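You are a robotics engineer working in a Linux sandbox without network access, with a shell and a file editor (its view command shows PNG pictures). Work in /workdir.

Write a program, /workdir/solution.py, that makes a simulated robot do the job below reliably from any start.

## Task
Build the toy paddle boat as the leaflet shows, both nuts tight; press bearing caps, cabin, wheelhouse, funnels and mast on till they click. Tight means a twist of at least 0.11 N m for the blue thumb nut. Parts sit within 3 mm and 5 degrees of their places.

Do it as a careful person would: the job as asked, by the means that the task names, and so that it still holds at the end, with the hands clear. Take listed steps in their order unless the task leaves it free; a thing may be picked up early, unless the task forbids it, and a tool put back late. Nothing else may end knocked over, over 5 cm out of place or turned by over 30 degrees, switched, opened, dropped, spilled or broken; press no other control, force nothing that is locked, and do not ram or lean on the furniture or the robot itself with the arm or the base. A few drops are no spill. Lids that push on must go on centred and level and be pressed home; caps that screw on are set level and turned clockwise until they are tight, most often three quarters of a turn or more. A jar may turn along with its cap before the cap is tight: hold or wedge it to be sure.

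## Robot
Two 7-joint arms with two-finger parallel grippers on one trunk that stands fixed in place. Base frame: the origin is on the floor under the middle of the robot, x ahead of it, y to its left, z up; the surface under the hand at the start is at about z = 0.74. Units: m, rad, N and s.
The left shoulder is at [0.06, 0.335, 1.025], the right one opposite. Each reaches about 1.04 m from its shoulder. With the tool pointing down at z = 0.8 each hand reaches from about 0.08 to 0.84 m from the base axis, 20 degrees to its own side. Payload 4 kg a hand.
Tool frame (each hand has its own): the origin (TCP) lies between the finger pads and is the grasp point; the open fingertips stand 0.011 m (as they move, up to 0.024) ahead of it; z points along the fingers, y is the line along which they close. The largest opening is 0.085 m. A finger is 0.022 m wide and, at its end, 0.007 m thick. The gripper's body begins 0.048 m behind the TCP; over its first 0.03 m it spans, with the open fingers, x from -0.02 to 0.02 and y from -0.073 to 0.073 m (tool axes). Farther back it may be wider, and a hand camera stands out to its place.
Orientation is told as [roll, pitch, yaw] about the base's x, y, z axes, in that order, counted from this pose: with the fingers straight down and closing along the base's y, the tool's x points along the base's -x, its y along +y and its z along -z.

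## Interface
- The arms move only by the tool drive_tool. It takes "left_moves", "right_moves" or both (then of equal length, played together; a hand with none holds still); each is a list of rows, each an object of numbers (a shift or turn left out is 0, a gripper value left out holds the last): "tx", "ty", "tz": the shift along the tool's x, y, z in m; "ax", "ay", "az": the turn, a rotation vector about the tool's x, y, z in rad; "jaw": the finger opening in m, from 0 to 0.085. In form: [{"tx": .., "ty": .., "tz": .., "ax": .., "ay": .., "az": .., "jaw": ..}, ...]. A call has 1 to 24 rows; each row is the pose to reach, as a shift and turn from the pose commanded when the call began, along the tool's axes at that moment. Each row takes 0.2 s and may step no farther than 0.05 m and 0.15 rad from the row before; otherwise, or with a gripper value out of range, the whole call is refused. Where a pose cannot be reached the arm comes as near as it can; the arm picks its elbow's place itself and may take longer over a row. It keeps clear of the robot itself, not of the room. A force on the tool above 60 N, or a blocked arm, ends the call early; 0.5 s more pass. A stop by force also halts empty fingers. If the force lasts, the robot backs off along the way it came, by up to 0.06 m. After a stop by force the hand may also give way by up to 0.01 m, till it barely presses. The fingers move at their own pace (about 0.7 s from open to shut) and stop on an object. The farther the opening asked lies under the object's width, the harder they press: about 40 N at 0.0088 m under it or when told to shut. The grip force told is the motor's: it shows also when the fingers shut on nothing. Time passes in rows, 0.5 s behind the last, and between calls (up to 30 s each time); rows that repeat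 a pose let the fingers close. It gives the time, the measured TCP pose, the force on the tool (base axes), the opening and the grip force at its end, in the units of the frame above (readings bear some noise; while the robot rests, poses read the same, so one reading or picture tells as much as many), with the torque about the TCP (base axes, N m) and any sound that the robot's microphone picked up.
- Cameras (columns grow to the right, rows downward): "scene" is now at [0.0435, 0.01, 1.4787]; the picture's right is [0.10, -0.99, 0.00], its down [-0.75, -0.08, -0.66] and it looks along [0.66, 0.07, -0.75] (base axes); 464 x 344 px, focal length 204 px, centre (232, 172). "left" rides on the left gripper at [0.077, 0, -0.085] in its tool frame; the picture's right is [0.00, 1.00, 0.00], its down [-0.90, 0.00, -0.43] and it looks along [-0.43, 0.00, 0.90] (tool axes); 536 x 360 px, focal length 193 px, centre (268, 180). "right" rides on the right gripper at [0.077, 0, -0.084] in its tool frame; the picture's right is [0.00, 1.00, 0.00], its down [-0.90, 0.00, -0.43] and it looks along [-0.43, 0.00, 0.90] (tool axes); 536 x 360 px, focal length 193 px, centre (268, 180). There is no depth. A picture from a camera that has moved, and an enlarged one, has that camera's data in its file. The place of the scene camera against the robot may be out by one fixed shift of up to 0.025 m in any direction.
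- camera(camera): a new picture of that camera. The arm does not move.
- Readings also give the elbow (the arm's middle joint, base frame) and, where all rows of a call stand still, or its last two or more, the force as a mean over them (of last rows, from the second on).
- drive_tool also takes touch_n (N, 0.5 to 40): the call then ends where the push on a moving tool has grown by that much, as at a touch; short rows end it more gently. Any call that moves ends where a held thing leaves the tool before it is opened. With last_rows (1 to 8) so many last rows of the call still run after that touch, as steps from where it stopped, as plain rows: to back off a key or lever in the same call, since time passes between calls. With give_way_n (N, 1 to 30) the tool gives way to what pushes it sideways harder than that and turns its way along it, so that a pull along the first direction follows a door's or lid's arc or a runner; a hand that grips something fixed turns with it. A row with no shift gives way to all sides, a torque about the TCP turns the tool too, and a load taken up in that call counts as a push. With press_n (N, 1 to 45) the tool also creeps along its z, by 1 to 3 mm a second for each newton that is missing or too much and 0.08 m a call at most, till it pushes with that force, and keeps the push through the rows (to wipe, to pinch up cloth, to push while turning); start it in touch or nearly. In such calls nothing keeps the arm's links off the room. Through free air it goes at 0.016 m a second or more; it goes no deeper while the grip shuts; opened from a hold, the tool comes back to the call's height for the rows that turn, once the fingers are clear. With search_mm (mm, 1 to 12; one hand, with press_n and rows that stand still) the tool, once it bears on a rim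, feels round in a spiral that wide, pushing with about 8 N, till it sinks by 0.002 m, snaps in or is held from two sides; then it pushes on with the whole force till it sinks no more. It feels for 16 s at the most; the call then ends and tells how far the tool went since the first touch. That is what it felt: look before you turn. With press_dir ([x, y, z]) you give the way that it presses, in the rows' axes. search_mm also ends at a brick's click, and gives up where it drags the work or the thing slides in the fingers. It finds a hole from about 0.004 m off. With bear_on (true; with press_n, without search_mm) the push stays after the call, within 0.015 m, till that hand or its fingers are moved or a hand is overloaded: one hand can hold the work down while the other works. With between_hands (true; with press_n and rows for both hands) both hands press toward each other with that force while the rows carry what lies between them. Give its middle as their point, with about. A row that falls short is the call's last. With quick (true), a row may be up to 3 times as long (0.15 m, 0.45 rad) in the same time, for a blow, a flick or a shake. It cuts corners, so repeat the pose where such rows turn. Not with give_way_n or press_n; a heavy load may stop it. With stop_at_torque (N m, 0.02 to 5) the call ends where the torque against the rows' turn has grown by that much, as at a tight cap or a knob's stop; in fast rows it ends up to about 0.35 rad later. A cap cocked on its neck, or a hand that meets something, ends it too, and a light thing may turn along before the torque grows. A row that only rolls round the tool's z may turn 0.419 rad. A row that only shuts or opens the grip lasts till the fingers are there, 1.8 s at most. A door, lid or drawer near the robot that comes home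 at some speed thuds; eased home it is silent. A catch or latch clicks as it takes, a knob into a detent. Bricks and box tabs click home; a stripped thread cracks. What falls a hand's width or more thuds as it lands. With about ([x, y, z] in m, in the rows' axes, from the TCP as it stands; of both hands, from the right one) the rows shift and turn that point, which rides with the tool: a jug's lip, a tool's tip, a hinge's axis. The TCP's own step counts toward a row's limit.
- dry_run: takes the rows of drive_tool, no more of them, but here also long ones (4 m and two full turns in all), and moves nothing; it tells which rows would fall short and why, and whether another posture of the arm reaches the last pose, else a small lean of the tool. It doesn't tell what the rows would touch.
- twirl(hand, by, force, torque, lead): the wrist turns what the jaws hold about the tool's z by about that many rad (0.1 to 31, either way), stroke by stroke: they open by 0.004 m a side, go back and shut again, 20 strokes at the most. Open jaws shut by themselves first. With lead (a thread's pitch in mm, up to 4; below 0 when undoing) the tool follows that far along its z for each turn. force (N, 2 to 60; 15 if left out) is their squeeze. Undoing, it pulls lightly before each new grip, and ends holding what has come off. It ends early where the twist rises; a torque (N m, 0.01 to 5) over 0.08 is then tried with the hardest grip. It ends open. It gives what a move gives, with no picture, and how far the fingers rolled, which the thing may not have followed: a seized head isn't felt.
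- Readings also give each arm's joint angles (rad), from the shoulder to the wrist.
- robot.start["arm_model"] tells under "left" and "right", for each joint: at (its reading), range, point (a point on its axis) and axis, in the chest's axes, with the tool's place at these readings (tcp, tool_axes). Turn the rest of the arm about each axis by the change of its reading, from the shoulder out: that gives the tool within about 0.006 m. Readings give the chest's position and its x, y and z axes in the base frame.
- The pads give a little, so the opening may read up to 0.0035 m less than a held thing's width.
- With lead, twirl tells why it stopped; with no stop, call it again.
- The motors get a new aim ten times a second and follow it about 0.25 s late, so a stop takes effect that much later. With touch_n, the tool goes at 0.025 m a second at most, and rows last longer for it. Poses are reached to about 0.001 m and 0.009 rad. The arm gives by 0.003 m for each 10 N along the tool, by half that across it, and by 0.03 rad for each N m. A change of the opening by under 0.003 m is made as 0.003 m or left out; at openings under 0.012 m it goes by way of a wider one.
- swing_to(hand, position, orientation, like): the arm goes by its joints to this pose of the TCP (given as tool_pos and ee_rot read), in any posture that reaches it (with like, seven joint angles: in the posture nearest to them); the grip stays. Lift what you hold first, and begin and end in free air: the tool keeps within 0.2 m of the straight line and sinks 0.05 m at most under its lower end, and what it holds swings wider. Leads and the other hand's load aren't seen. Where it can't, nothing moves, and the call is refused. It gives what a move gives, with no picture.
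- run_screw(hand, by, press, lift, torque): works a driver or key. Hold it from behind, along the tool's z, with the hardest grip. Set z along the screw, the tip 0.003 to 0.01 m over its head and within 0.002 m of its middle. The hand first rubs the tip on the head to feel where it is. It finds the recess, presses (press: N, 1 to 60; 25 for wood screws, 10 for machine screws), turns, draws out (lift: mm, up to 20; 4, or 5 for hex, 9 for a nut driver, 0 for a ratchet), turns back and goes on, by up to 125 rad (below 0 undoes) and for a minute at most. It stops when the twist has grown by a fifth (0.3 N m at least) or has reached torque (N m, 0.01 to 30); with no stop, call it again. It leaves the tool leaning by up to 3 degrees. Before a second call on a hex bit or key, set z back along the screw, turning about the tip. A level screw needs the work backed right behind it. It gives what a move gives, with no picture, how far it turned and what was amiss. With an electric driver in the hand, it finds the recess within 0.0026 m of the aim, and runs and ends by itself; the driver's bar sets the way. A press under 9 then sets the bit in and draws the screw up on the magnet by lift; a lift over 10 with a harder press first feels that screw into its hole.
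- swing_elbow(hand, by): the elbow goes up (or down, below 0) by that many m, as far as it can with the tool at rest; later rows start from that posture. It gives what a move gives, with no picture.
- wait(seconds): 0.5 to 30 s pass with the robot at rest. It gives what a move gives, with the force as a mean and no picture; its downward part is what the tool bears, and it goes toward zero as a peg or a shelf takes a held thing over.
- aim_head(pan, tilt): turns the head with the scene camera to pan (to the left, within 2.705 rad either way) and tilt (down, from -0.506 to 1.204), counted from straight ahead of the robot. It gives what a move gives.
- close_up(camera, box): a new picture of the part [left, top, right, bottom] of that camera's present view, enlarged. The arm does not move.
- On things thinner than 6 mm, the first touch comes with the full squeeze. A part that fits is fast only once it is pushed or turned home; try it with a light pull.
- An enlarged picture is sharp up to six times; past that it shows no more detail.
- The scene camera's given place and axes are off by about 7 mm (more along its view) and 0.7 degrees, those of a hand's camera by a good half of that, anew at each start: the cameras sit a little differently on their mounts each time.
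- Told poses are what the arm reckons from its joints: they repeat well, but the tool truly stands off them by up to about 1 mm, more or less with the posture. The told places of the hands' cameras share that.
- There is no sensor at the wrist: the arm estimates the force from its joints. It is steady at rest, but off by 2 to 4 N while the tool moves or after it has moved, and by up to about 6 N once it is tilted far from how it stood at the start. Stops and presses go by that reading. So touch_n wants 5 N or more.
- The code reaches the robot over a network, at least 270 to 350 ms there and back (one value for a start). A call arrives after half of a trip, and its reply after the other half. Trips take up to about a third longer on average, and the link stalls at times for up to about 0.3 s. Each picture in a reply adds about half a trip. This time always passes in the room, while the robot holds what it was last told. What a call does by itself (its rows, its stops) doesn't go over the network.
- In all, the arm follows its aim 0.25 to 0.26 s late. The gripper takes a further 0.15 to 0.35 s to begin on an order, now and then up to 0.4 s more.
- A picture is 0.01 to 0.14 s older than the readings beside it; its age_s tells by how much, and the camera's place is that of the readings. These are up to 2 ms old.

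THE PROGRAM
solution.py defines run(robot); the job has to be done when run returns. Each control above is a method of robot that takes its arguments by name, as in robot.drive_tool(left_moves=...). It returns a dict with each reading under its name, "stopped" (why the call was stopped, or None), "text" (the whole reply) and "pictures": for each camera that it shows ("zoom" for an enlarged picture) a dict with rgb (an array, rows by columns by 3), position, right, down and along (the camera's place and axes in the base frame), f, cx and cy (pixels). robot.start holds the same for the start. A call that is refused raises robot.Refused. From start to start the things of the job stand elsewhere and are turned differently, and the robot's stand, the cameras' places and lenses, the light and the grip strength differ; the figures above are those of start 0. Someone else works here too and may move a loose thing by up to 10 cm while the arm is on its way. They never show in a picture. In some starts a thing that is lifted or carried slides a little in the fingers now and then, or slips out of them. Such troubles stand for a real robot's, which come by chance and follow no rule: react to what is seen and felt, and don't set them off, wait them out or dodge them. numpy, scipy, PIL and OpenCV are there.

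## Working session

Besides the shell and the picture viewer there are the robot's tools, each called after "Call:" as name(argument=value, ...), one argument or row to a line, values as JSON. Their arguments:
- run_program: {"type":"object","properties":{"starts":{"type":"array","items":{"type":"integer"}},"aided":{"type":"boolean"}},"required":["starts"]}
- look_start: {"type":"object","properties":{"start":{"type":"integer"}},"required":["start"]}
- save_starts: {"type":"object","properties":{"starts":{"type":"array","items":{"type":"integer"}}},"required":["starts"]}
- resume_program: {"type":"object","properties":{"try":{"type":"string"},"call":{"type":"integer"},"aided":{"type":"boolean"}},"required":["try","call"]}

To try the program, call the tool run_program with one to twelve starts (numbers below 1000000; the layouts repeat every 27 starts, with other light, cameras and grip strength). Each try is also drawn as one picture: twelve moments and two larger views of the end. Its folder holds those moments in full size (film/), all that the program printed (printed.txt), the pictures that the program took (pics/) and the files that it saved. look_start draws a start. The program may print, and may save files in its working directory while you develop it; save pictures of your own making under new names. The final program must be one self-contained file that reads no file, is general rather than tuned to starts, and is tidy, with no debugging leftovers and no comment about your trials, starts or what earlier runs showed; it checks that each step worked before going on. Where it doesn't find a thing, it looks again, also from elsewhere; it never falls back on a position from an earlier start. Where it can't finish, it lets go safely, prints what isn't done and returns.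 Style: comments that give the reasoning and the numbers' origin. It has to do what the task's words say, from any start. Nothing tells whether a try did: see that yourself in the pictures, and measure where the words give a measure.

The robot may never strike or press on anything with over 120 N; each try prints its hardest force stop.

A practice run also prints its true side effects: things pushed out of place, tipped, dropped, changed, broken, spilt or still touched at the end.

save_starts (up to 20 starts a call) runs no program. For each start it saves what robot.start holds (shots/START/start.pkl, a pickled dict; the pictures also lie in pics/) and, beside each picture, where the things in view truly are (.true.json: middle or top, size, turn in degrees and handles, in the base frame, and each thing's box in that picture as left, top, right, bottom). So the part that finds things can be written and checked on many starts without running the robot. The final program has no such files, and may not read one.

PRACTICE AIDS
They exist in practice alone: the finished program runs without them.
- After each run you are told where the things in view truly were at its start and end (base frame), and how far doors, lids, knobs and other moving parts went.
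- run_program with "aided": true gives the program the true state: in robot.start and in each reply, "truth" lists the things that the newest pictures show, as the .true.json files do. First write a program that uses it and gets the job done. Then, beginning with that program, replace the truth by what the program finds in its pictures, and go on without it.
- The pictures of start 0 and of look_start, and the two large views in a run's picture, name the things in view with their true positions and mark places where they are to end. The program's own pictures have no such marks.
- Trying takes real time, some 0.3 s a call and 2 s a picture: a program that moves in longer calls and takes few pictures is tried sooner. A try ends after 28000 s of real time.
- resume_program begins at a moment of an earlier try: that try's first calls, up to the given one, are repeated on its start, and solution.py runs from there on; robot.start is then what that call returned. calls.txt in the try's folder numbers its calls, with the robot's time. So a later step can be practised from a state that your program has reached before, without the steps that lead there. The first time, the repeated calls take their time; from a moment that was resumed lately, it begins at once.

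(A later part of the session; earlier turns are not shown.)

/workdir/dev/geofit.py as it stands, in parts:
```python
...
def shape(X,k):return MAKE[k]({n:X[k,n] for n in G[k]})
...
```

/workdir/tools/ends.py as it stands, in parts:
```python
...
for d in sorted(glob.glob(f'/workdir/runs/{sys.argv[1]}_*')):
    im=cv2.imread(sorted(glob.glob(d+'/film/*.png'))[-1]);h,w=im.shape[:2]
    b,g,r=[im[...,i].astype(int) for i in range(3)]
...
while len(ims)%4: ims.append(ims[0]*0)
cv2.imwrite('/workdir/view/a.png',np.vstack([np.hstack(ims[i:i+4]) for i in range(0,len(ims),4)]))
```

Call:
run_program(
  starts=[4043,4028,4045,4048,4032,4031,4030,4035,4027,4023,4038,4042],
  aided=false,
)

```text
start 4043: the program ran to its end; ended at 1456 s after 592 calls; force stops 0; side effects: none; picture: runs/050_start4043/film.png
truly, at the start (base frame, m): red boat hull middle [0.683, 0.083, 0.767], turned -59.0 degrees; steel ballast weight middle [0.61, 0.285, 0.75], turned -83.0 degrees; steel ballast weight middle [0.592, 0.334, 0.75], turned -107.0 degrees; orange float block middle [0.613, 0.425, 0.754], turned -48.0 degrees; yellow paddle wheel middle [0.698, 0.297, 0.766], turned -120.0 degrees; cream deck middle [0.814, -0.225, 0.747], turned -87.0 degrees; green sailor middle [0.655, -0.239, 0.758], turned -114.0 degrees; purple sailor middle [0.589, -0.213, 0.758], turned -75.0 degrees; orange life ring middle [0.581, -0.099, 0.745], turned -99.0 degrees; black bearing cap middle [0.779, 0.366, 0.746], turned -83.0 degrees; blue thumb nut middle [0.653, -0.158, 0.749], turned -109.0 degrees; blue thumb nut middle [0.696, -0.175, 0.749], turned -61.0 degrees; white cabin middle [0.846, 0.272, 0.761], turned -84.0 degrees; red funnel middle [0.724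, -0.275, 0.759], turned -112.0 degrees; red funnel middle [0.708, -0.234, 0.759], turned -83.0 degrees; yellow mast middle [0.562, -0.251, 0.763], turned -101.0 degrees
truly, at the end (base frame, m): red boat hull middle [0.674, -0.024, 0.767], turned -79.0 degrees; yellow paddle wheel middle [0.652, 0.088, 0.771], turned 101.0 degrees; cream deck middle [0.678, -0.05, 0.785], turned -80.0 degrees; green sailor middle [0.651, -0.071, 0.8], turned -28.0 degrees; purple sailor middle [0.711, -0.06, 0.8], turned -95.0 degrees; orange life ring middle [0.692, -0.122, 0.787], turned -59.0 degrees; black bearing cap middle [0.618, 0.082, 0.784], turned -79.0 degrees; black bearing cap middle [0.687, 0.094, 0.784], turned -79.0 degrees; blue thumb nut middle [0.685, -0.087, 0.791], turned -57.0 degrees; blue thumb nut middle [0.662, 0.037, 0.791], turned -16.0 degrees; white cabin middle [0.673, -0.017, 0.804], turned -79.0 degrees; blue wheelhouse middle [0.676, -0.035, 0.834], turned -79.0 degrees; red funnel middle [0.682, 0.006, 0.835], turned -11.0 degrees; red funnel middle [0.655, 0.001, 0.835], turned -87.0 degrees; yellow mast middle [0.675, -0.031, 0.867], turned -45.0 degrees
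Trouble with the nut: the fingers did not close on the nut.
Trouble with the nut: the fingers met something on their way down to the nut.
The boat is built.

start 4028: the program ran to its end; ended at 1394 s after 559 calls; force stops 0; side effects: none; picture: runs/050_start4028/film.png
truly, at the start (base frame, m): red boat hull middle [0.699, 0.088, 0.767], turned -63.0 degrees; steel ballast weight middle [0.563, 0.276, 0.75], turned -118.0 degrees; steel ballast weight middle [0.602, 0.347, 0.75], turned -90.0 degrees; orange float block middle [0.584, 0.451, 0.754], turned -96.0 degrees; yellow paddle wheel middle [0.681, 0.282, 0.766], turned -99.0 degrees; cream deck middle [0.786, -0.208, 0.747], turned -97.0 degrees; green sailor middle [0.553, -0.13, 0.758], turned -74.0 degrees; purple sailor middle [0.679, -0.15, 0.758], turned -92.0 degrees; orange life ring middle [0.633, -0.143, 0.745], turned -99.0 degrees; black bearing cap middle [0.667, 0.409, 0.746], turned -88.0 degrees; black bearing cap middle [0.746, 0.407, 0.746], turned -75.0 degrees; blue thumb nut middle [0.657, -0.09, 0.749], turned -84.0 degrees; blue thumb nut middle [0.678, -0.193, 0.749], turned -98.0 degrees; white cabin middle [0.802, 0.317, 0.761], turned -48.0 degrees; blue wheelhouse middle [0.896, 0.376, 0.757], turned -72.0 degrees; red funnel middle [0.673, -0.249, 0.759], turned -113.0 degrees
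truly, at the end (base frame, m): red boat hull middle [0.634, 0.087, 0.767], turned -91.0 degrees; yellow paddle wheel middle [0.636, 0.201, 0.771], turned 89.0 degrees; cream deck middle [0.634, 0.06, 0.785], turned -91.0 degrees; green sailor middle [0.604, 0.045, 0.8], turned -15.0 degrees; purple sailor middle [0.665, 0.044, 0.8], turned -33.0 degrees; orange life ring middle [0.633, -0.013, 0.787], turned -56.0 degrees; black bearing cap middle [0.671, 0.2, 0.784], turned -91.0 degrees; black bearing cap middle [0.601, 0.201, 0.784], turned -91.0 degrees; blue thumb nut middle [0.633, 0.023, 0.791], turned -88.0 degrees; blue thumb nut middle [0.635, 0.149, 0.791], turned -91.0 degrees; white cabin middle [0.635, 0.093, 0.804], turned -91.0 degrees; blue wheelhouse middle [0.635, 0.075, 0.834], turned -91.0 degrees; red funnel middle [0.621, 0.115, 0.835], turned -129.0 degrees; red funnel middle [0.649, 0.114, 0.835], turned -64.0 degrees; yellow mast middle [0.635, 0.079, 0.867], turned -46.0 degrees
Trouble with the cap: the fingers did not close on the cap.
The boat is built.

start 4045: the program ran to its end; ended at 1445 s after 586 calls; force stops 0; side effects: none; picture: runs/050_start4045/film.png
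truly, at the start (base frame, m): red boat hull middle [0.671, 0.061, 0.767], turned -67.0 degrees; steel ballast weight middle [0.619, 0.284, 0.75], turned -110.0 degrees; steel ballast weight middle [0.571, 0.257, 0.75], turned -67.0 degrees; orange float block middle [0.697, 0.449, 0.754], turned -69.0 degrees; yellow paddle wheel middle [0.73, 0.271, 0.766], turned -108.0 degrees; cream deck middle [0.859, -0.238, 0.747], turned -107.0 degrees; green sailor middle [0.596, -0.187, 0.758], turned -87.0 degrees; purple sailor middle [0.693, -0.194, 0.758], turned -88.0 degrees; orange life ring middle [0.602, -0.136, 0.745], turned -81.0 degrees; black bearing cap middle [0.665, 0.383, 0.746], turned -95.0 degrees; black bearing cap middle [0.82, 0.322, 0.746], turned -97.0 degrees; blue thumb nut middle [0.718, -0.151, 0.749], turned -68.0 degrees; blue thumb nut middle [0.663, -0.118, 0.749], turned -110.0 degrees; white cabin middle [0.855, 0.239, 0.761], turned -45.0 degrees; blue wheelhouse middle [0.857, 0.387, 0.757], turned -95.0 degrees; red funnel middle [0.754, -0.203, 0.759], turned -85.0 degrees
truly, at the end (base frame, m): red boat hull middle [0.655, 0.062, 0.767], turned -95.0 degrees; yellow paddle wheel middle [0.665, 0.175, 0.771], turned 85.0 degrees; cream deck middle [0.654, 0.035, 0.785], turned -95.0 degrees; green sailor middle [0.622, 0.021, 0.8], turned -31.0 degrees; purple sailor middle [0.684, 0.017, 0.8], turned -33.0 degrees; orange life ring middle [0.648, -0.037, 0.787], turned -41.0 degrees; black bearing cap middle [0.7, 0.172, 0.784], turned -95.0 degrees; black bearing cap middle [0.63, 0.178, 0.784], turned -95.0 degrees; blue thumb nut middle [0.65, -0.002, 0.791], turned -34.0 degrees; blue thumb nut middle [0.661, 0.123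, 0.791], turned -154.0 degrees; white cabin middle [0.657, 0.068, 0.804], turned -95.0 degrees; blue wheelhouse middle [0.655, 0.05, 0.834], turned -95.0 degrees; red funnel middle [0.672, 0.088, 0.835], turned 116.0 degrees; red funnel middle [0.645, 0.09, 0.835], turned -117.0 degrees; yellow mast middle [0.656, 0.054, 0.867], turned -50.0 degrees
Trouble with the funnel: the right hand was stopped: stopped in row 5 (right hand): the held thing left the tool; the commanded pose is now the measured one.
The boat is built.

start 4048: the program ran to its end; ended at 1323 s after 504 calls; force stops 0; side effects: none; picture: runs/050_start4048/film.png
truly, at the start (base frame, m): red boat hull middle [0.737, 0.077, 0.767], turned -119.0 degrees; steel ballast weight middle [0.575, 0.202, 0.75], turned -79.0 degrees; steel ballast weight middle [0.609, 0.296, 0.75], turned -105.0 degrees; orange float block middle [0.627, 0.406, 0.754], turned -58.0 degrees; yellow paddle wheel middle [0.711, 0.301, 0.766], turned -81.0 degrees; cream deck middle [0.851, -0.195, 0.747], turned -68.0 degrees; green sailor middle [0.674, -0.204, 0.758], turned -108.0 degrees; purple sailor middle [0.56, -0.14, 0.758], turned -59.0 degrees; orange life ring middle [0.611, -0.109, 0.745], turned -87.0 degrees; black bearing cap middle [0.566, 0.322, 0.746], turned -67.0 degrees; black bearing cap middle [0.698, 0.417, 0.746], turned -91.0 degrees; blue thumb nut middle [0.577, -0.026, 0.749], turned -102.0 degrees; blue thumb nut middle [0.668, -0.1, 0.749], turned -127.0 degrees; white cabin middle [0.816, 0.309, 0.761], turned -74.0 degrees; blue wheelhouse middle [0.897, 0.338, 0.757], turned -133.0 degrees; red funnel middle [0.569, -0.206, 0.759], turned -99.0 degrees
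truly, at the end (base frame, m): red boat hull middle [0.658, 0.059, 0.767], turned -95.0 degrees; steel ballast weight middle [0.677, 0.025, 0.754], turned -53.0 degrees; steel ballast weight middle [0.633, 0.029, 0.754], turned -125.0 degrees; orange float block middle [0.659, 0.077, 0.758], turned -95.0 degrees; yellow paddle wheel middle [0.667, 0.172, 0.771], turned -95.0 degrees; cream deck middle [0.655, 0.031, 0.785], turned -95.0 degrees; green sailor middle [0.623, 0.018, 0.8], turned -38.0 degrees; purple sailor middle [0.685, 0.013, 0.8], turned -4.0 degrees; orange life ring middle [0.649, -0.042, 0.787], turned -62.0 degrees; black bearing cap middle [0.633, 0.176, 0.784], turned -95.0 degrees; black bearing cap middle [0.703, 0.169, 0.784], turned -95.0 degrees; blue thumb nut middle [0.652, -0.005, 0.791], turned -89.0 degrees; blue thumb nut middle [0.663, 0.121, 0.791], turned -153.0 degrees; white cabin middle [0.658, 0.064, 0.804], turned -95.0 degrees; blue wheelhouse middle [0.656, 0.047, 0.834], turned -95.0 degrees; red funnel middle [0.674, 0.084, 0.835], turned -136.0 degrees
The boat is built.

start 4032: the program ran to its end; ended at 1417 s after 565 calls; force stops 0; side effects: none; picture: runs/050_start4032/film.png
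truly, at the start (base frame, m): red boat hull middle [0.694, 0.063, 0.767], turned -78.0 degrees; steel ballast weight middle [0.695, 0.338, 0.75], turned -89.0 degrees; steel ballast weight middle [0.564, 0.258, 0.75], turned -117.0 degrees; orange float block middle [0.621, 0.466, 0.754], turned -52.0 degrees; yellow paddle wheel middle [0.77, 0.284, 0.766], turned -107.0 degrees; cream deck middle [0.802, -0.212, 0.747], turned -81.0 degrees; green sailor middle [0.568, -0.203, 0.758], turned -65.0 degrees; purple sailor middle [0.708, -0.28, 0.758], turned -108.0 degrees; orange life ring middle [0.624, -0.158, 0.745], turned -105.0 degrees; black bearing cap middle [0.649, 0.335, 0.746], turned -77.0 degrees; black bearing cap middle [0.853, 0.346, 0.746], turned -112.0 degrees; blue thumb nut middle [0.695, -0.125, 0.749], turned -77.0 degrees; blue thumb nut middle [0.689, -0.171, 0.749], turned -72.0 degrees; white cabin middle [0.834, 0.185, 0.761], turned -75.0 degrees; blue wheelhouse middle [0.791, 0.384, 0.757], turned -84.0 degrees; red funnel middle [0.656, -0.237, 0.759], turned -86.0 degrees
truly, at the end (base frame, m): red boat hull middle [0.654, 0.054, 0.767], turned -87.0 degrees; steel ballast weight middle [0.633, 0.021, 0.754], turned -101.0 degrees; steel ballast weight middle [0.677, 0.022, 0.754], turned -85.0 degrees; orange float block middle [0.653, 0.071, 0.758], turned -87.0 degrees; yellow paddle wheel middle [0.649, 0.167, 0.771], turned 93.0 degrees; cream deck middle [0.655, 0.026, 0.785], turned -87.0 degrees; green sailor middle [0.624, 0.009, 0.8], turned 0.0 degrees; purple sailor middle [0.686, 0.012, 0.8], turned -75.0 degrees; orange life ring middle [0.658, -0.046, 0.787], turned -57.0 degrees; black bearing cap middle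 [0.683, 0.169, 0.784], turned -87.0 degrees; black bearing cap middle [0.613, 0.166, 0.784], turned -87.0 degrees; blue thumb nut middle [0.657, -0.01, 0.791], turned -54.0 degrees; blue thumb nut middle [0.651, 0.116, 0.791], turned -22.0 degrees; white cabin middle [0.653, 0.059, 0.804], turned -87.0 degrees; blue wheelhouse middle [0.654, 0.041, 0.834], turned -87.0 degrees; red funnel middle [0.666, 0.081, 0.835], turned -38.0 degrees
Trouble with the cap: the fingers did not close on the cap.
The boat is built.

start 4031: the program ran to its end; ended at 1316 s after 516 calls; force stops 0; side effects: none; picture: runs/050_start4031/film.png
truly, at the start (base frame, m): red boat hull middle [0.718, 0.062, 0.767], turned -94.0 degrees; steel ballast weight middle [0.726, 0.34, 0.75], turned -97.0 degrees; steel ballast weight middle [0.637, 0.341, 0.75], turned -114.0 degrees; orange float block middle [0.575, 0.405, 0.754], turned -97.0 degrees; yellow paddle wheel middle [0.671, 0.264, 0.766], turned -74.0 degrees; cream deck middle [0.832, -0.288, 0.747], turned -121.0 degrees; green sailor middle [0.698, -0.173, 0.758], turned -111.0 degrees; purple sailor middle [0.628, -0.237, 0.758], turned -89.0 degrees; orange life ring middle [0.616, -0.069, 0.745], turned -118.0 degrees; black bearing cap middle [0.775, 0.38, 0.746], turned -114.0 degrees; black bearing cap middle [0.704, 0.394, 0.746], turned -76.0 degrees; blue thumb nut middle [0.663, -0.126, 0.749], turned -78.0 degrees; blue thumb nut middle [0.656, -0.19, 0.749], turned -85.0 degrees; white cabin middle [0.818, 0.305, 0.761], turned -44.0 degrees; blue wheelhouse middle [0.883, 0.394, 0.757], turned -77.0 degrees; red funnel middle [0.648, -0.302, 0.759], turned -83.0 degrees
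truly, at the end (base frame, m): red boat hull middle [0.681, 0.001, 0.767], turned -78.0 degrees; steel ballast weight middle [0.71, -0.026, 0.754], turned -71.0 degrees; steel ballast weight middle [0.666, -0.035, 0.754], turned -102.0 degrees; orange float block middle [0.678, 0.018, 0.758], turned 102.0 degrees; yellow paddle wheel middle [0.658, 0.112, 0.771], turned -78.0 degrees; cream deck middle [0.687, -0.026, 0.785], turned -78.0 degrees; green sailor middle [0.66, -0.048, 0.8], turned -54.0 degrees; purple sailor middle [0.72, -0.035, 0.8], turned -108.0 degrees; orange life ring middle [0.702, -0.098, 0.787], turned -61.0 degrees; black bearing cap middle [0.624, 0.105, 0.784], turned -78.0 degrees; black bearing cap middle [0.692, 0.12, 0.784], turned -78.0 degrees; blue thumb nut middle [0.668, 0.061, 0.791], turned -135.0 degrees; blue thumb nut middle [0.694, -0.062, 0.791], turned -45.0 degrees; white cabin middle [0.68, 0.006, 0.804], turned -78.0 degrees; blue wheelhouse middle [0.684, -0.011, 0.834], turned -78.0 degrees; red funnel middle [0.662, 0.024, 0.835], turned -87.0 degrees
The boat is built.

start 4030: the program ran to its end; ended at 1266 s after 499 calls; force stops 0; side effects: none; picture: runs/050_start4030/film.png
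truly, at the start (base frame, m): red boat hull middle [0.744, 0.059, 0.767], turned -82.0 degrees; steel ballast weight middle [0.561, 0.22, 0.75], turned -60.0 degrees; steel ballast weight middle [0.567, 0.315, 0.75], turned -57.0 degrees; orange float block middle [0.615, 0.44, 0.754], turned -109.0 degrees; yellow paddle wheel middle [0.683, 0.258, 0.766], turned -76.0 degrees; cream deck middle [0.819, -0.26, 0.747], turned -87.0 degrees; green sailor middle [0.697, -0.197, 0.758], turned -87.0 degrees; purple sailor middle [0.61, -0.179, 0.758], turned -100.0 degrees; orange life ring middle [0.637, -0.078, 0.745], turned -103.0 degrees; black bearing cap middle [0.644, 0.336, 0.746], turned -88.0 degrees; blue thumb nut middle [0.605, -0.007, 0.749], turned -57.0 degrees; blue thumb nut middle [0.585, -0.082, 0.749], turned -87.0 degrees; white cabin middle [0.794, 0.3, 0.761], turned -72.0 degrees; blue wheelhouse middle [0.848, 0.399, 0.757], turned -74.0 degrees; red funnel middle [0.694, -0.248, 0.759], turned -97.0 degrees; red funnel middle [0.657, -0.354, 0.759], turned -62.0 degrees
truly, at the end (base frame, m): red boat hull middle [0.702, -0.013, 0.767], turned -75.0 degrees; steel ballast weight middle [0.731, -0.038, 0.754], turned -60.0 degrees; steel ballast weight middle [0.689, -0.049, 0.754], turned -27.0 degrees; orange float block middle [0.698, 0.005, 0.758], turned 105.0 degrees; yellow paddle wheel middle [0.674, 0.098, 0.771], turned -75.0 degrees; cream deck middle [0.709, -0.04, 0.785], turned -76.0 degrees; green sailor middle [0.682, -0.062, 0.8], turned -28.0 degrees; purple sailor middle [0.742, -0.047, 0.8], turned -115.0 degrees; orange life ring middle [0.727, -0.109, 0.787], turned -59.0 degrees; black bearing cap middle [0.64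, 0.089, 0.784], turned -75.0 degrees; black bearing cap middle [0.707, 0.106, 0.784], turned -76.0 degrees; blue thumb nut middle [0.718, -0.075, 0.791], turned -12.0 degrees; blue thumb nut middle [0.687, 0.047, 0.791], turned -102.0 degrees; white cabin middle [0.7, -0.007, 0.804], turned -76.0 degrees; blue wheelhouse middle [0.705, -0.025, 0.834], turned -76.0 degrees; red funnel middle [0.709, 0.017, 0.835], turned -38.0 degrees
The boat is built.

start 4035: the program ran to its end; ended at 1261 s after 505 calls; force stops 0; side effects: none; picture: runs/050_start4035/film.png
truly, at the start (base frame, m): red boat hull middle [0.696, 0.053, 0.767], turned -79.0 degrees; steel ballast weight middle [0.608, 0.239, 0.75], turned -98.0 degrees; steel ballast weight middle [0.575, 0.338, 0.75], turned -96.0 degrees; orange float block middle [0.573, 0.445, 0.754], turned -71.0 degrees; yellow paddle wheel middle [0.686, 0.314, 0.766], turned -95.0 degrees; cream deck middle [0.874, -0.234, 0.747], turned -64.0 degrees; green sailor middle [0.705, -0.128, 0.758], turned -117.0 degrees; purple sailor middle [0.713, -0.203, 0.758], turned -91.0 degrees; orange life ring middle [0.57, -0.131, 0.745], turned -89.0 degrees; black bearing cap middle [0.754, 0.338, 0.746], turned -82.0 degrees; black bearing cap middle [0.763, 0.401, 0.746], turned -82.0 degrees; blue thumb nut middle [0.818, -0.075, 0.749], turned -84.0 degrees; blue thumb nut middle [0.655, -0.116, 0.749], turned -61.0 degrees; white cabin middle [0.82, 0.217, 0.761], turned -76.0 degrees; blue wheelhouse middle [0.801, 0.304, 0.757], turned -79.0 degrees; red funnel middle [0.729, -0.259, 0.759], turned -92.0 degrees
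truly, at the end (base frame, m): red boat hull middle [0.672, 0.071, 0.767], turned -105.0 degrees; steel ballast weight middle [0.642, 0.045, 0.754], turned -112.0 degrees; steel ballast weight middle [0.684, 0.034, 0.754], turned -97.0 degrees; orange float block middle [0.676, 0.088, 0.758], turned -105.0 degrees; yellow paddle wheel middle [0.701, 0.181, 0.771], turned -105.0 degrees; cream deck middle [0.665, 0.045, 0.785], turned -105.0 degrees; green sailor middle [0.631, 0.038, 0.8], turned -57.0 degrees; purple sailor middle [0.691, 0.022, 0.8], turned -46.0 degrees; orange life ring middle [0.647, -0.025, 0.787], turned -74.0 degrees; black bearing cap middle [0.668, 0.19, 0.784], turned -105.0 degrees; black bearing cap middle [0.735, 0.172, 0.784], turned -105.0 degrees; blue thumb nut middle [0.688, 0.131, 0.791], turned -42.0 degrees; blue thumb nut middle [0.655, 0.009, 0.791], turned -44.0 degrees; white cabin middle [0.673, 0.077, 0.804], turned -105.0 degrees; blue wheelhouse middle [0.669, 0.06, 0.834], turned -105.0 degrees; red funnel middle [0.692, 0.094, 0.835], turned -31.0 degrees
The boat is built.

start 4027: the program ran to its end; ended at 1379 s after 541 calls; force stops 0; side effects: none; picture: runs/050_start4027/film.png
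truly, at the start (base frame, m): red boat hull middle [0.746, 0.077, 0.767], turned -112.0 degrees; steel ballast weight middle [0.581, 0.218, 0.75], turned -96.0 degrees; steel ballast weight middle [0.566, 0.279, 0.75], turned -107.0 degrees; orange float block middle [0.699, 0.464, 0.754], turned -72.0 degrees; yellow paddle wheel middle [0.661, 0.291, 0.766], turned -57.0 degrees; cream deck middle [0.803, -0.276, 0.747], turned -87.0 degrees; green sailor middle [0.608, -0.18, 0.758], turned -121.0 degrees; purple sailor middle [0.568, -0.209, 0.758], turned -106.0 degrees; orange life ring middle [0.642, -0.11, 0.745], turned -96.0 degrees; black bearing cap middle [0.665, 0.391, 0.746], turned -96.0 degrees; black bearing cap middle [0.762, 0.431, 0.746], turned -88.0 degrees; blue thumb nut middle [0.708, -0.146, 0.749], turned -128.0 degrees; blue thumb nut middle [0.694, -0.218, 0.749], turned -65.0 degrees; white cabin middle [0.845, 0.285, 0.761], turned -98.0 degrees; blue wheelhouse middle [0.765, 0.326, 0.757], turned -81.0 degrees; red funnel middle [0.656, -0.283, 0.759], turned -89.0 degrees
truly, at the end (base frame, m): red boat hull middle [0.661, 0.077, 0.767], turned -105.0 degrees; steel ballast weight middle [0.674, 0.04, 0.754], turned -81.0 degrees; steel ballast weight middle [0.631, 0.052, 0.754], turned -137.0 degrees; orange float block middle [0.665, 0.094, 0.758], turned -105.0 degrees; yellow paddle wheel middle [0.691, 0.187, 0.771], turned 75.0 degrees; cream deck middle [0.654, 0.05, 0.785], turned -105.0 degrees; green sailor middle [0.62, 0.043, 0.8], turned -60.0 degrees; purple sailor middle [0.68, 0.027, 0.8], turned -46.0 degrees; orange life ring middle [0.636, -0.02, 0.787], turned -96.0 degrees; black bearing cap middle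 [0.657, 0.196, 0.784], turned -106.0 degrees; black bearing cap middle [0.725, 0.178, 0.784], turned -105.0 degrees; blue thumb nut middle [0.644, 0.015, 0.791], turned -107.0 degrees; blue thumb nut middle [0.677, 0.137, 0.791], turned -10.0 degrees; white cabin middle [0.662, 0.083, 0.804], turned -105.0 degrees; blue wheelhouse middle [0.658, 0.065, 0.834], turned -105.0 degrees; red funnel middle [0.654, 0.107, 0.835], turned -89.0 degrees
Trouble with the cap: the fingers did not close on the cap.
The boat is built.

start 4023: the program ran to its end; ended at 1252 s after 502 calls; force stops 0; side effects: none; picture: runs/050_start4023/film.png
truly, at the start (base frame, m): red boat hull middle [0.728, 0.087, 0.767], turned -74.0 degrees; steel ballast weight middle [0.59, 0.256, 0.75], turned -108.0 degrees; steel ballast weight middle [0.573, 0.33, 0.75], turned -107.0 degrees; orange float block middle [0.675, 0.458, 0.754], turned -58.0 degrees; yellow paddle wheel middle [0.668, 0.304, 0.766], turned -80.0 degrees; cream deck middle [0.87, -0.263, 0.747], turned -92.0 degrees; green sailor middle [0.626, -0.219, 0.758], turned -110.0 degrees; purple sailor middle [0.586, -0.188, 0.758], turned -70.0 degrees; orange life ring middle [0.582, -0.018, 0.745], turned -80.0 degrees; black bearing cap middle [0.649, 0.394, 0.746], turned -65.0 degrees; black bearing cap middle [0.704, 0.387, 0.746], turned -87.0 degrees; blue thumb nut middle [0.723, -0.087, 0.749], turned -63.0 degrees; blue thumb nut middle [0.689, -0.226, 0.749], turned -72.0 degrees; white cabin middle [0.798, 0.317, 0.761], turned -76.0 degrees; blue wheelhouse middle [0.789, 0.444, 0.757], turned -106.0 degrees; red funnel middle [0.767, -0.162, 0.759], turned -72.0 degrees
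truly, at the end (base frame, m): red boat hull middle [0.651, 0.07, 0.767], turned -83.0 degrees; steel ballast weight middle [0.633, 0.036, 0.754], turned -100.0 degrees; steel ballast weight middle [0.677, 0.04, 0.754], turned -85.0 degrees; orange float block middle [0.65, 0.087, 0.758], turned -83.0 degrees; yellow paddle wheel middle [0.638, 0.183, 0.771], turned -83.0 degrees; cream deck middle [0.654, 0.042, 0.785], turned -83.0 degrees; green sailor middle [0.625, 0.024, 0.8], turned -27.0 degrees; purple sailor middle [0.687, 0.031, 0.8], turned -108.0 degrees; orange life ring middle [0.663, -0.03, 0.787], turned -43.0 degrees; black bearing cap middle [0.603, 0.179, 0.784], turned -83.0 degrees; black bearing cap middle [0.672, 0.188, 0.784], turned -83.0 degrees; blue thumb nut middle [0.644, 0.132, 0.791], turned -111.0 degrees; blue thumb nut middle [0.659, 0.007, 0.791], turned 9.0 degrees; white cabin middle [0.65, 0.076, 0.804], turned -83.0 degrees; blue wheelhouse middle [0.652, 0.058, 0.834], turned -83.0 degrees; red funnel middle [0.662, 0.098, 0.835], turned -22.0 degrees
The boat is built.

start 4038: the program ran to its end; ended at 1286 s after 507 calls; force stops 0; side effects: none; picture: runs/050_start4038/film.png
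truly, at the start (base frame, m): red boat hull middle [0.701, 0.085, 0.767], turned -95.0 degrees; steel ballast weight middle [0.568, 0.27, 0.75], turned -106.0 degrees; steel ballast weight middle [0.591, 0.323, 0.75], turned -124.0 degrees; orange float block middle [0.615, 0.392, 0.754], turned -46.0 degrees; yellow paddle wheel middle [0.673, 0.28, 0.766], turned -83.0 degrees; cream deck middle [0.792, -0.184, 0.747], turned -92.0 degrees; green sailor middle [0.666, -0.146, 0.758], turned -79.0 degrees; purple sailor middle [0.64, -0.243, 0.758], turned -55.0 degrees; orange life ring middle [0.597, -0.054, 0.745], turned -106.0 degrees; black bearing cap middle [0.684, 0.36, 0.746], turned -102.0 degrees; black bearing cap middle [0.757, 0.271, 0.746], turned -57.0 degrees; blue thumb nut middle [0.654, -0.092, 0.749], turned -64.0 degrees; blue thumb nut middle [0.568, -0.182, 0.749], turned -65.0 degrees; white cabin middle [0.82, 0.314, 0.761], turned -80.0 degrees; blue wheelhouse middle [0.748, 0.462, 0.757], turned -114.0 degrees; red funnel middle [0.652, -0.294, 0.759], turned -121.0 degrees
truly, at the end (base frame, m): red boat hull middle [0.664, 0.101, 0.767], turned -123.0 degrees; steel ballast weight middle [0.629, 0.086, 0.754], turned -153.0 degrees; steel ballast weight middle [0.666, 0.062, 0.754], turned -141.0 degrees; orange float block middle [0.674, 0.116, 0.758], turned 58.0 degrees; yellow paddle wheel middle [0.726, 0.196, 0.771], turned 57.0 degrees; cream deck middle [0.65, 0.077, 0.785], turned -122.0 degrees; green sailor middle [0.615, 0.081, 0.8], turned -37.0 degrees; purple sailor middle [0.668, 0.048, 0.8], turned -13.0 degrees; orange life ring middle [0.611, 0.017, 0.787], turned -109.0 degrees; black bearing cap middle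 [0.756, 0.177, 0.784], turned -123.0 degrees; black bearing cap middle [0.697, 0.215, 0.784], turned -123.0 degrees; blue thumb nut middle [0.698, 0.153, 0.791], turned 1.0 degrees; blue thumb nut middle [0.63, 0.047, 0.791], turned -34.0 degrees; white cabin middle [0.668, 0.106, 0.804], turned -122.0 degrees; blue wheelhouse middle [0.658, 0.09, 0.834], turned -122.0 degrees; red funnel middle [0.667, 0.131, 0.835], turned -123.0 degrees
The boat is built.

start 4042: the program ran to its end; ended at 1255 s after 511 calls; force stops 0; side effects: none; picture: runs/050_start4042/film.png
truly, at the start (base frame, m): red boat hull middle [0.72, 0.041, 0.767], turned -95.0 degrees; steel ballast weight middle [0.599, 0.268, 0.75], turned -85.0 degrees; steel ballast weight middle [0.58, 0.332, 0.75], turned -90.0 degrees; orange float block middle [0.626, 0.459, 0.754], turned -70.0 degrees; yellow paddle wheel middle [0.743, 0.248, 0.766], turned -124.0 degrees; cream deck middle [0.78, -0.246, 0.747], turned -91.0 degrees; green sailor middle [0.654, -0.137, 0.758], turned -96.0 degrees; purple sailor middle [0.578, -0.187, 0.758], turned -80.0 degrees; orange life ring middle [0.567, -0.029, 0.745], turned -96.0 degrees; black bearing cap middle [0.63, 0.321, 0.746], turned -58.0 degrees; black bearing cap middle [0.747, 0.429, 0.746], turned -72.0 degrees; blue thumb nut middle [0.821, -0.056, 0.749], turned -64.0 degrees; blue thumb nut middle [0.69, -0.235, 0.749], turned -64.0 degrees; white cabin middle [0.855, 0.292, 0.761], turned -74.0 degrees; blue wheelhouse middle [0.82, 0.448, 0.757], turned -128.0 degrees; red funnel middle [0.654, -0.184, 0.759], turned -118.0 degrees
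truly, at the end (base frame, m): red boat hull middle [0.678, 0.038, 0.767], turned -97.0 degrees; steel ballast weight middle [0.653, 0.009, 0.754], turned -92.0 degrees; steel ballast weight middle [0.696, 0.003, 0.754], turned -82.0 degrees; orange float block middle [0.681, 0.056, 0.758], turned -97.0 degrees; yellow paddle wheel middle [0.692, 0.152, 0.771], turned 83.0 degrees; cream deck middle [0.675, 0.01, 0.785], turned -97.0 degrees; green sailor middle [0.643, -0.001, 0.8], turned -73.0 degrees; purple sailor middle [0.704, -0.009, 0.8], turned -26.0 degrees; orange life ring middle [0.666, -0.061, 0.787], turned -72.0 degrees; black bearing cap middle [0.658, 0.155, 0.784], turned -97.0 degrees; black bearing cap middle [0.727, 0.147, 0.784], turned -97.0 degrees; blue thumb nut middle [0.686, 0.099, 0.791], turned -6.0 degrees; blue thumb nut middle [0.67, -0.026, 0.791], turned -11.0 degrees; white cabin middle [0.679, 0.043, 0.804], turned -97.0 degrees; blue wheelhouse middle [0.677, 0.025, 0.834], turned -97.0 degrees; red funnel middle [0.695, 0.063, 0.835], turned -65.0 degrees
The boat is built.
```

```bash
cd /workdir && cmp solution.py /tmp/final_v12.py && cmp solution.py runs/050_start4043/solution.py && echo tested file in place; python3 - <<'E'
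import glob,cv2,numpy as np
ims=[]
for d in sorted(glob.glob('runs/050_*')):
    im=cv2.imread(sorted(glob.glob(d+'/film/*.png'))[-1]);h,w=im.shape[:2]
    big=cv2.imread(d+'/film.png')[600:1000,0:640].astype(int)
    m=((big[...,0]>200)&(big[...,2]>200)&(big[...,1]<70)).astype('f4')
    y,x=np.unravel_index(cv2.GaussianBlur(m,(0,0),14).argmax(),m.shape)
    c=cv2.resize(im[max(0,y-48):y+36,max(0,x-56):x+56],(480,360),interpolation=cv2.INTER_CUBIC);cv2.putText(c,d.split('start')[-1],(4,20),0,.7,(0,255,255),2);ims.append(c)
cv2.imwrite('view/a.png',np.vstack([np.hstack(ims[i:i+4]) for i in range(0,12,4)]))
E
grep "camera\|twirl" runs/050_start4043/calls.txt | tr '\n' ';'; echo; ls runs/050_start4043/pics | grep -E "(left|right).png" | tr '\n' ' '
```

```text
tested file in place
10 15.5 s camera;20 31.1 s camera;24 46.9 s camera;28 55.4 s camera;33 68.2 s camera;222 411.5 s camera;226 417.9 s camera;231 428.2 s camera;237 448.9 s camera;281 616.8 s twirl;287 688.5 s twirl;293 740.3 s twirl;299 760.9 s twirl;339 895.1 s twirl;345 967.9 s twirl;351 1009.8 s twirl;367 1041.8 s camera;371 1047.4 s camera;376 1056.7 s camera;402 1126.6 s twirl;
000_left.png 000_right.png 012_left.png 025_right.png 031_left.png 036_left.png 042_right.png 259_left.png 264_left.png 269_right.png 276_right.png 417_left.png 421_left.png 426_right.png 
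```

View /workdir/view/a.png

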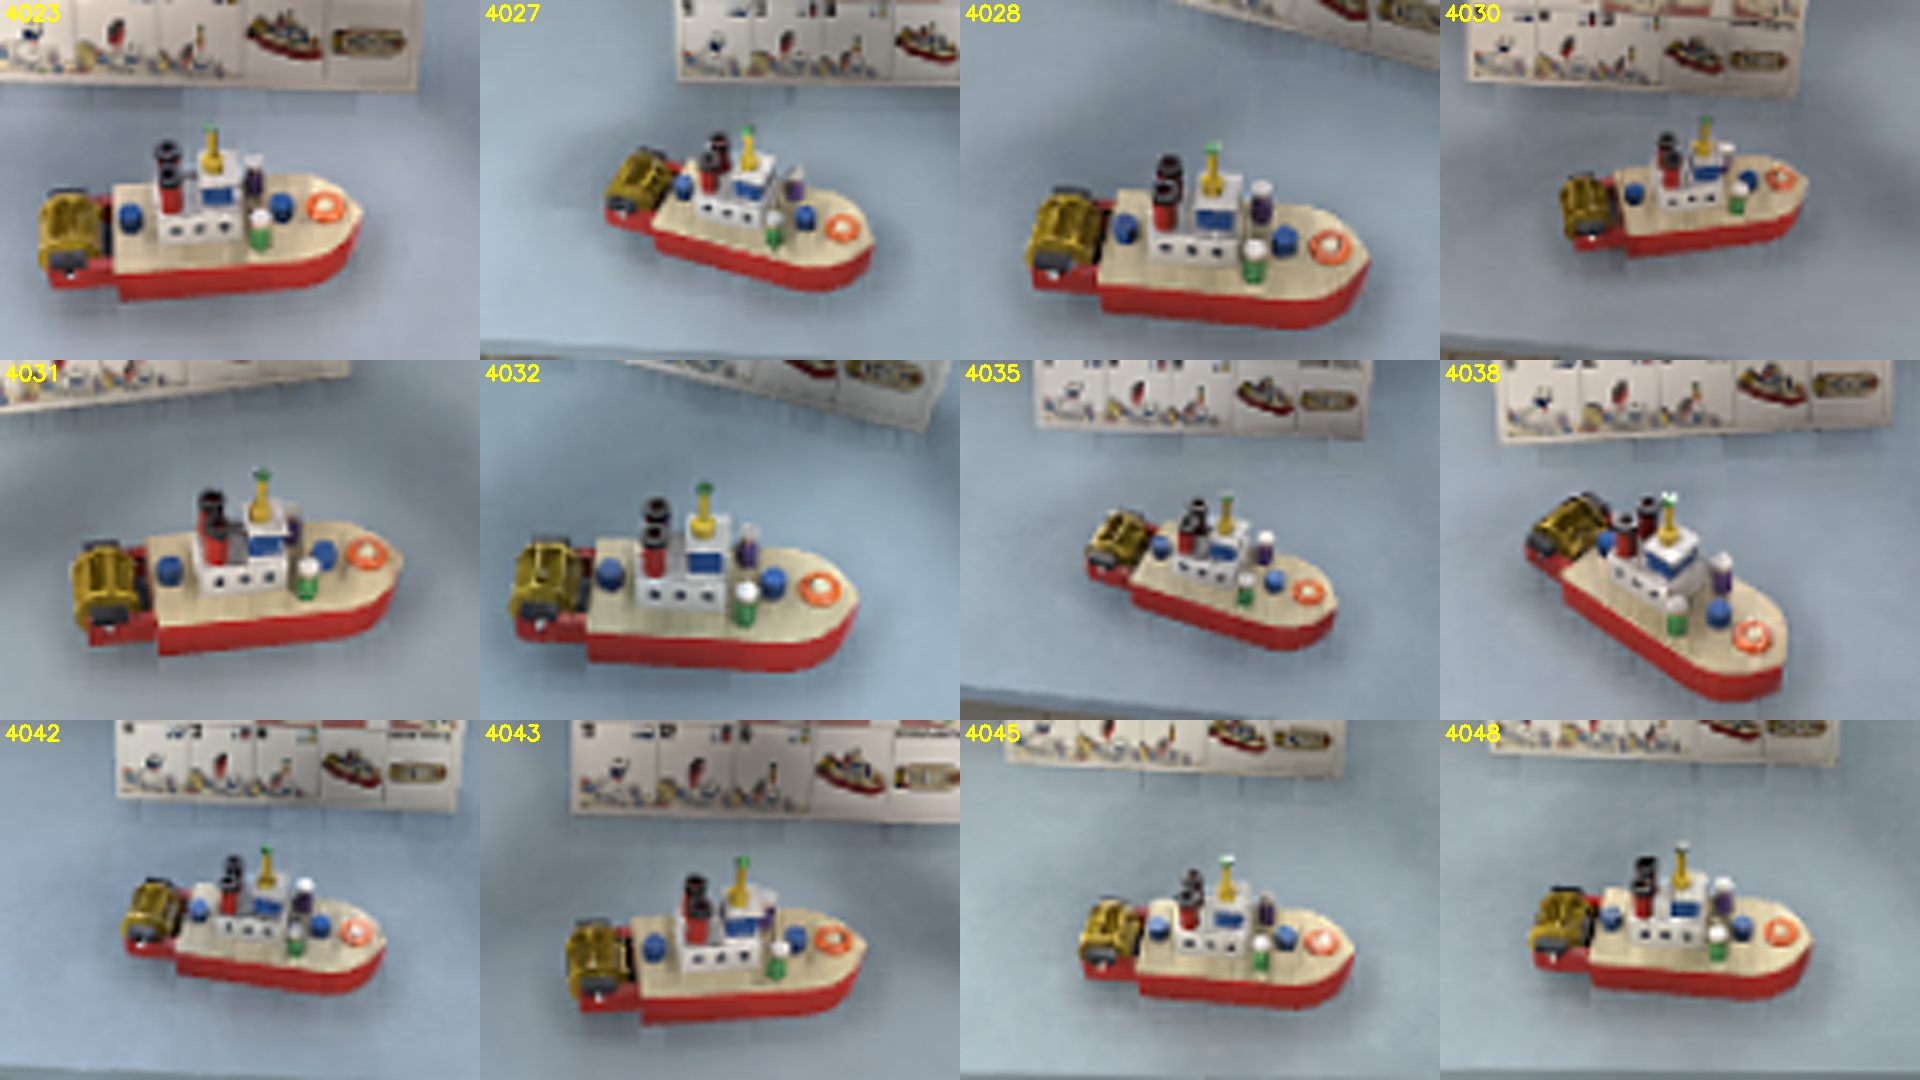

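```bash
cd /workdir; cmp solution.py /tmp/final_v12.py && echo identical; python3 -m py_compile solution.py && echo compiles; wc -l solution.py; grep -n -E "open\(|pickle|np\.load|np\.save|imwrite|imread|truth|\.save\(" solution.py | head; grep -n -E "^(import|from) " solution.py; grep -n -i -E "#.*(trial|earlier run|start [0-9]|debug|TODO)" solution.py | head
```

```text
identical
compiles
2060 solution.py
12:from collections import namedtuple
13:from copy import copy
14:from functools import cached_property, lru_cache
15:from itertools import product
17:import cv2
18:import numpy as np
19:from scipy.ndimage import gaussian_filter1d
20:from scipy.spatial import cKDTree
21:from scipy.spatial.transform import Rotation
```

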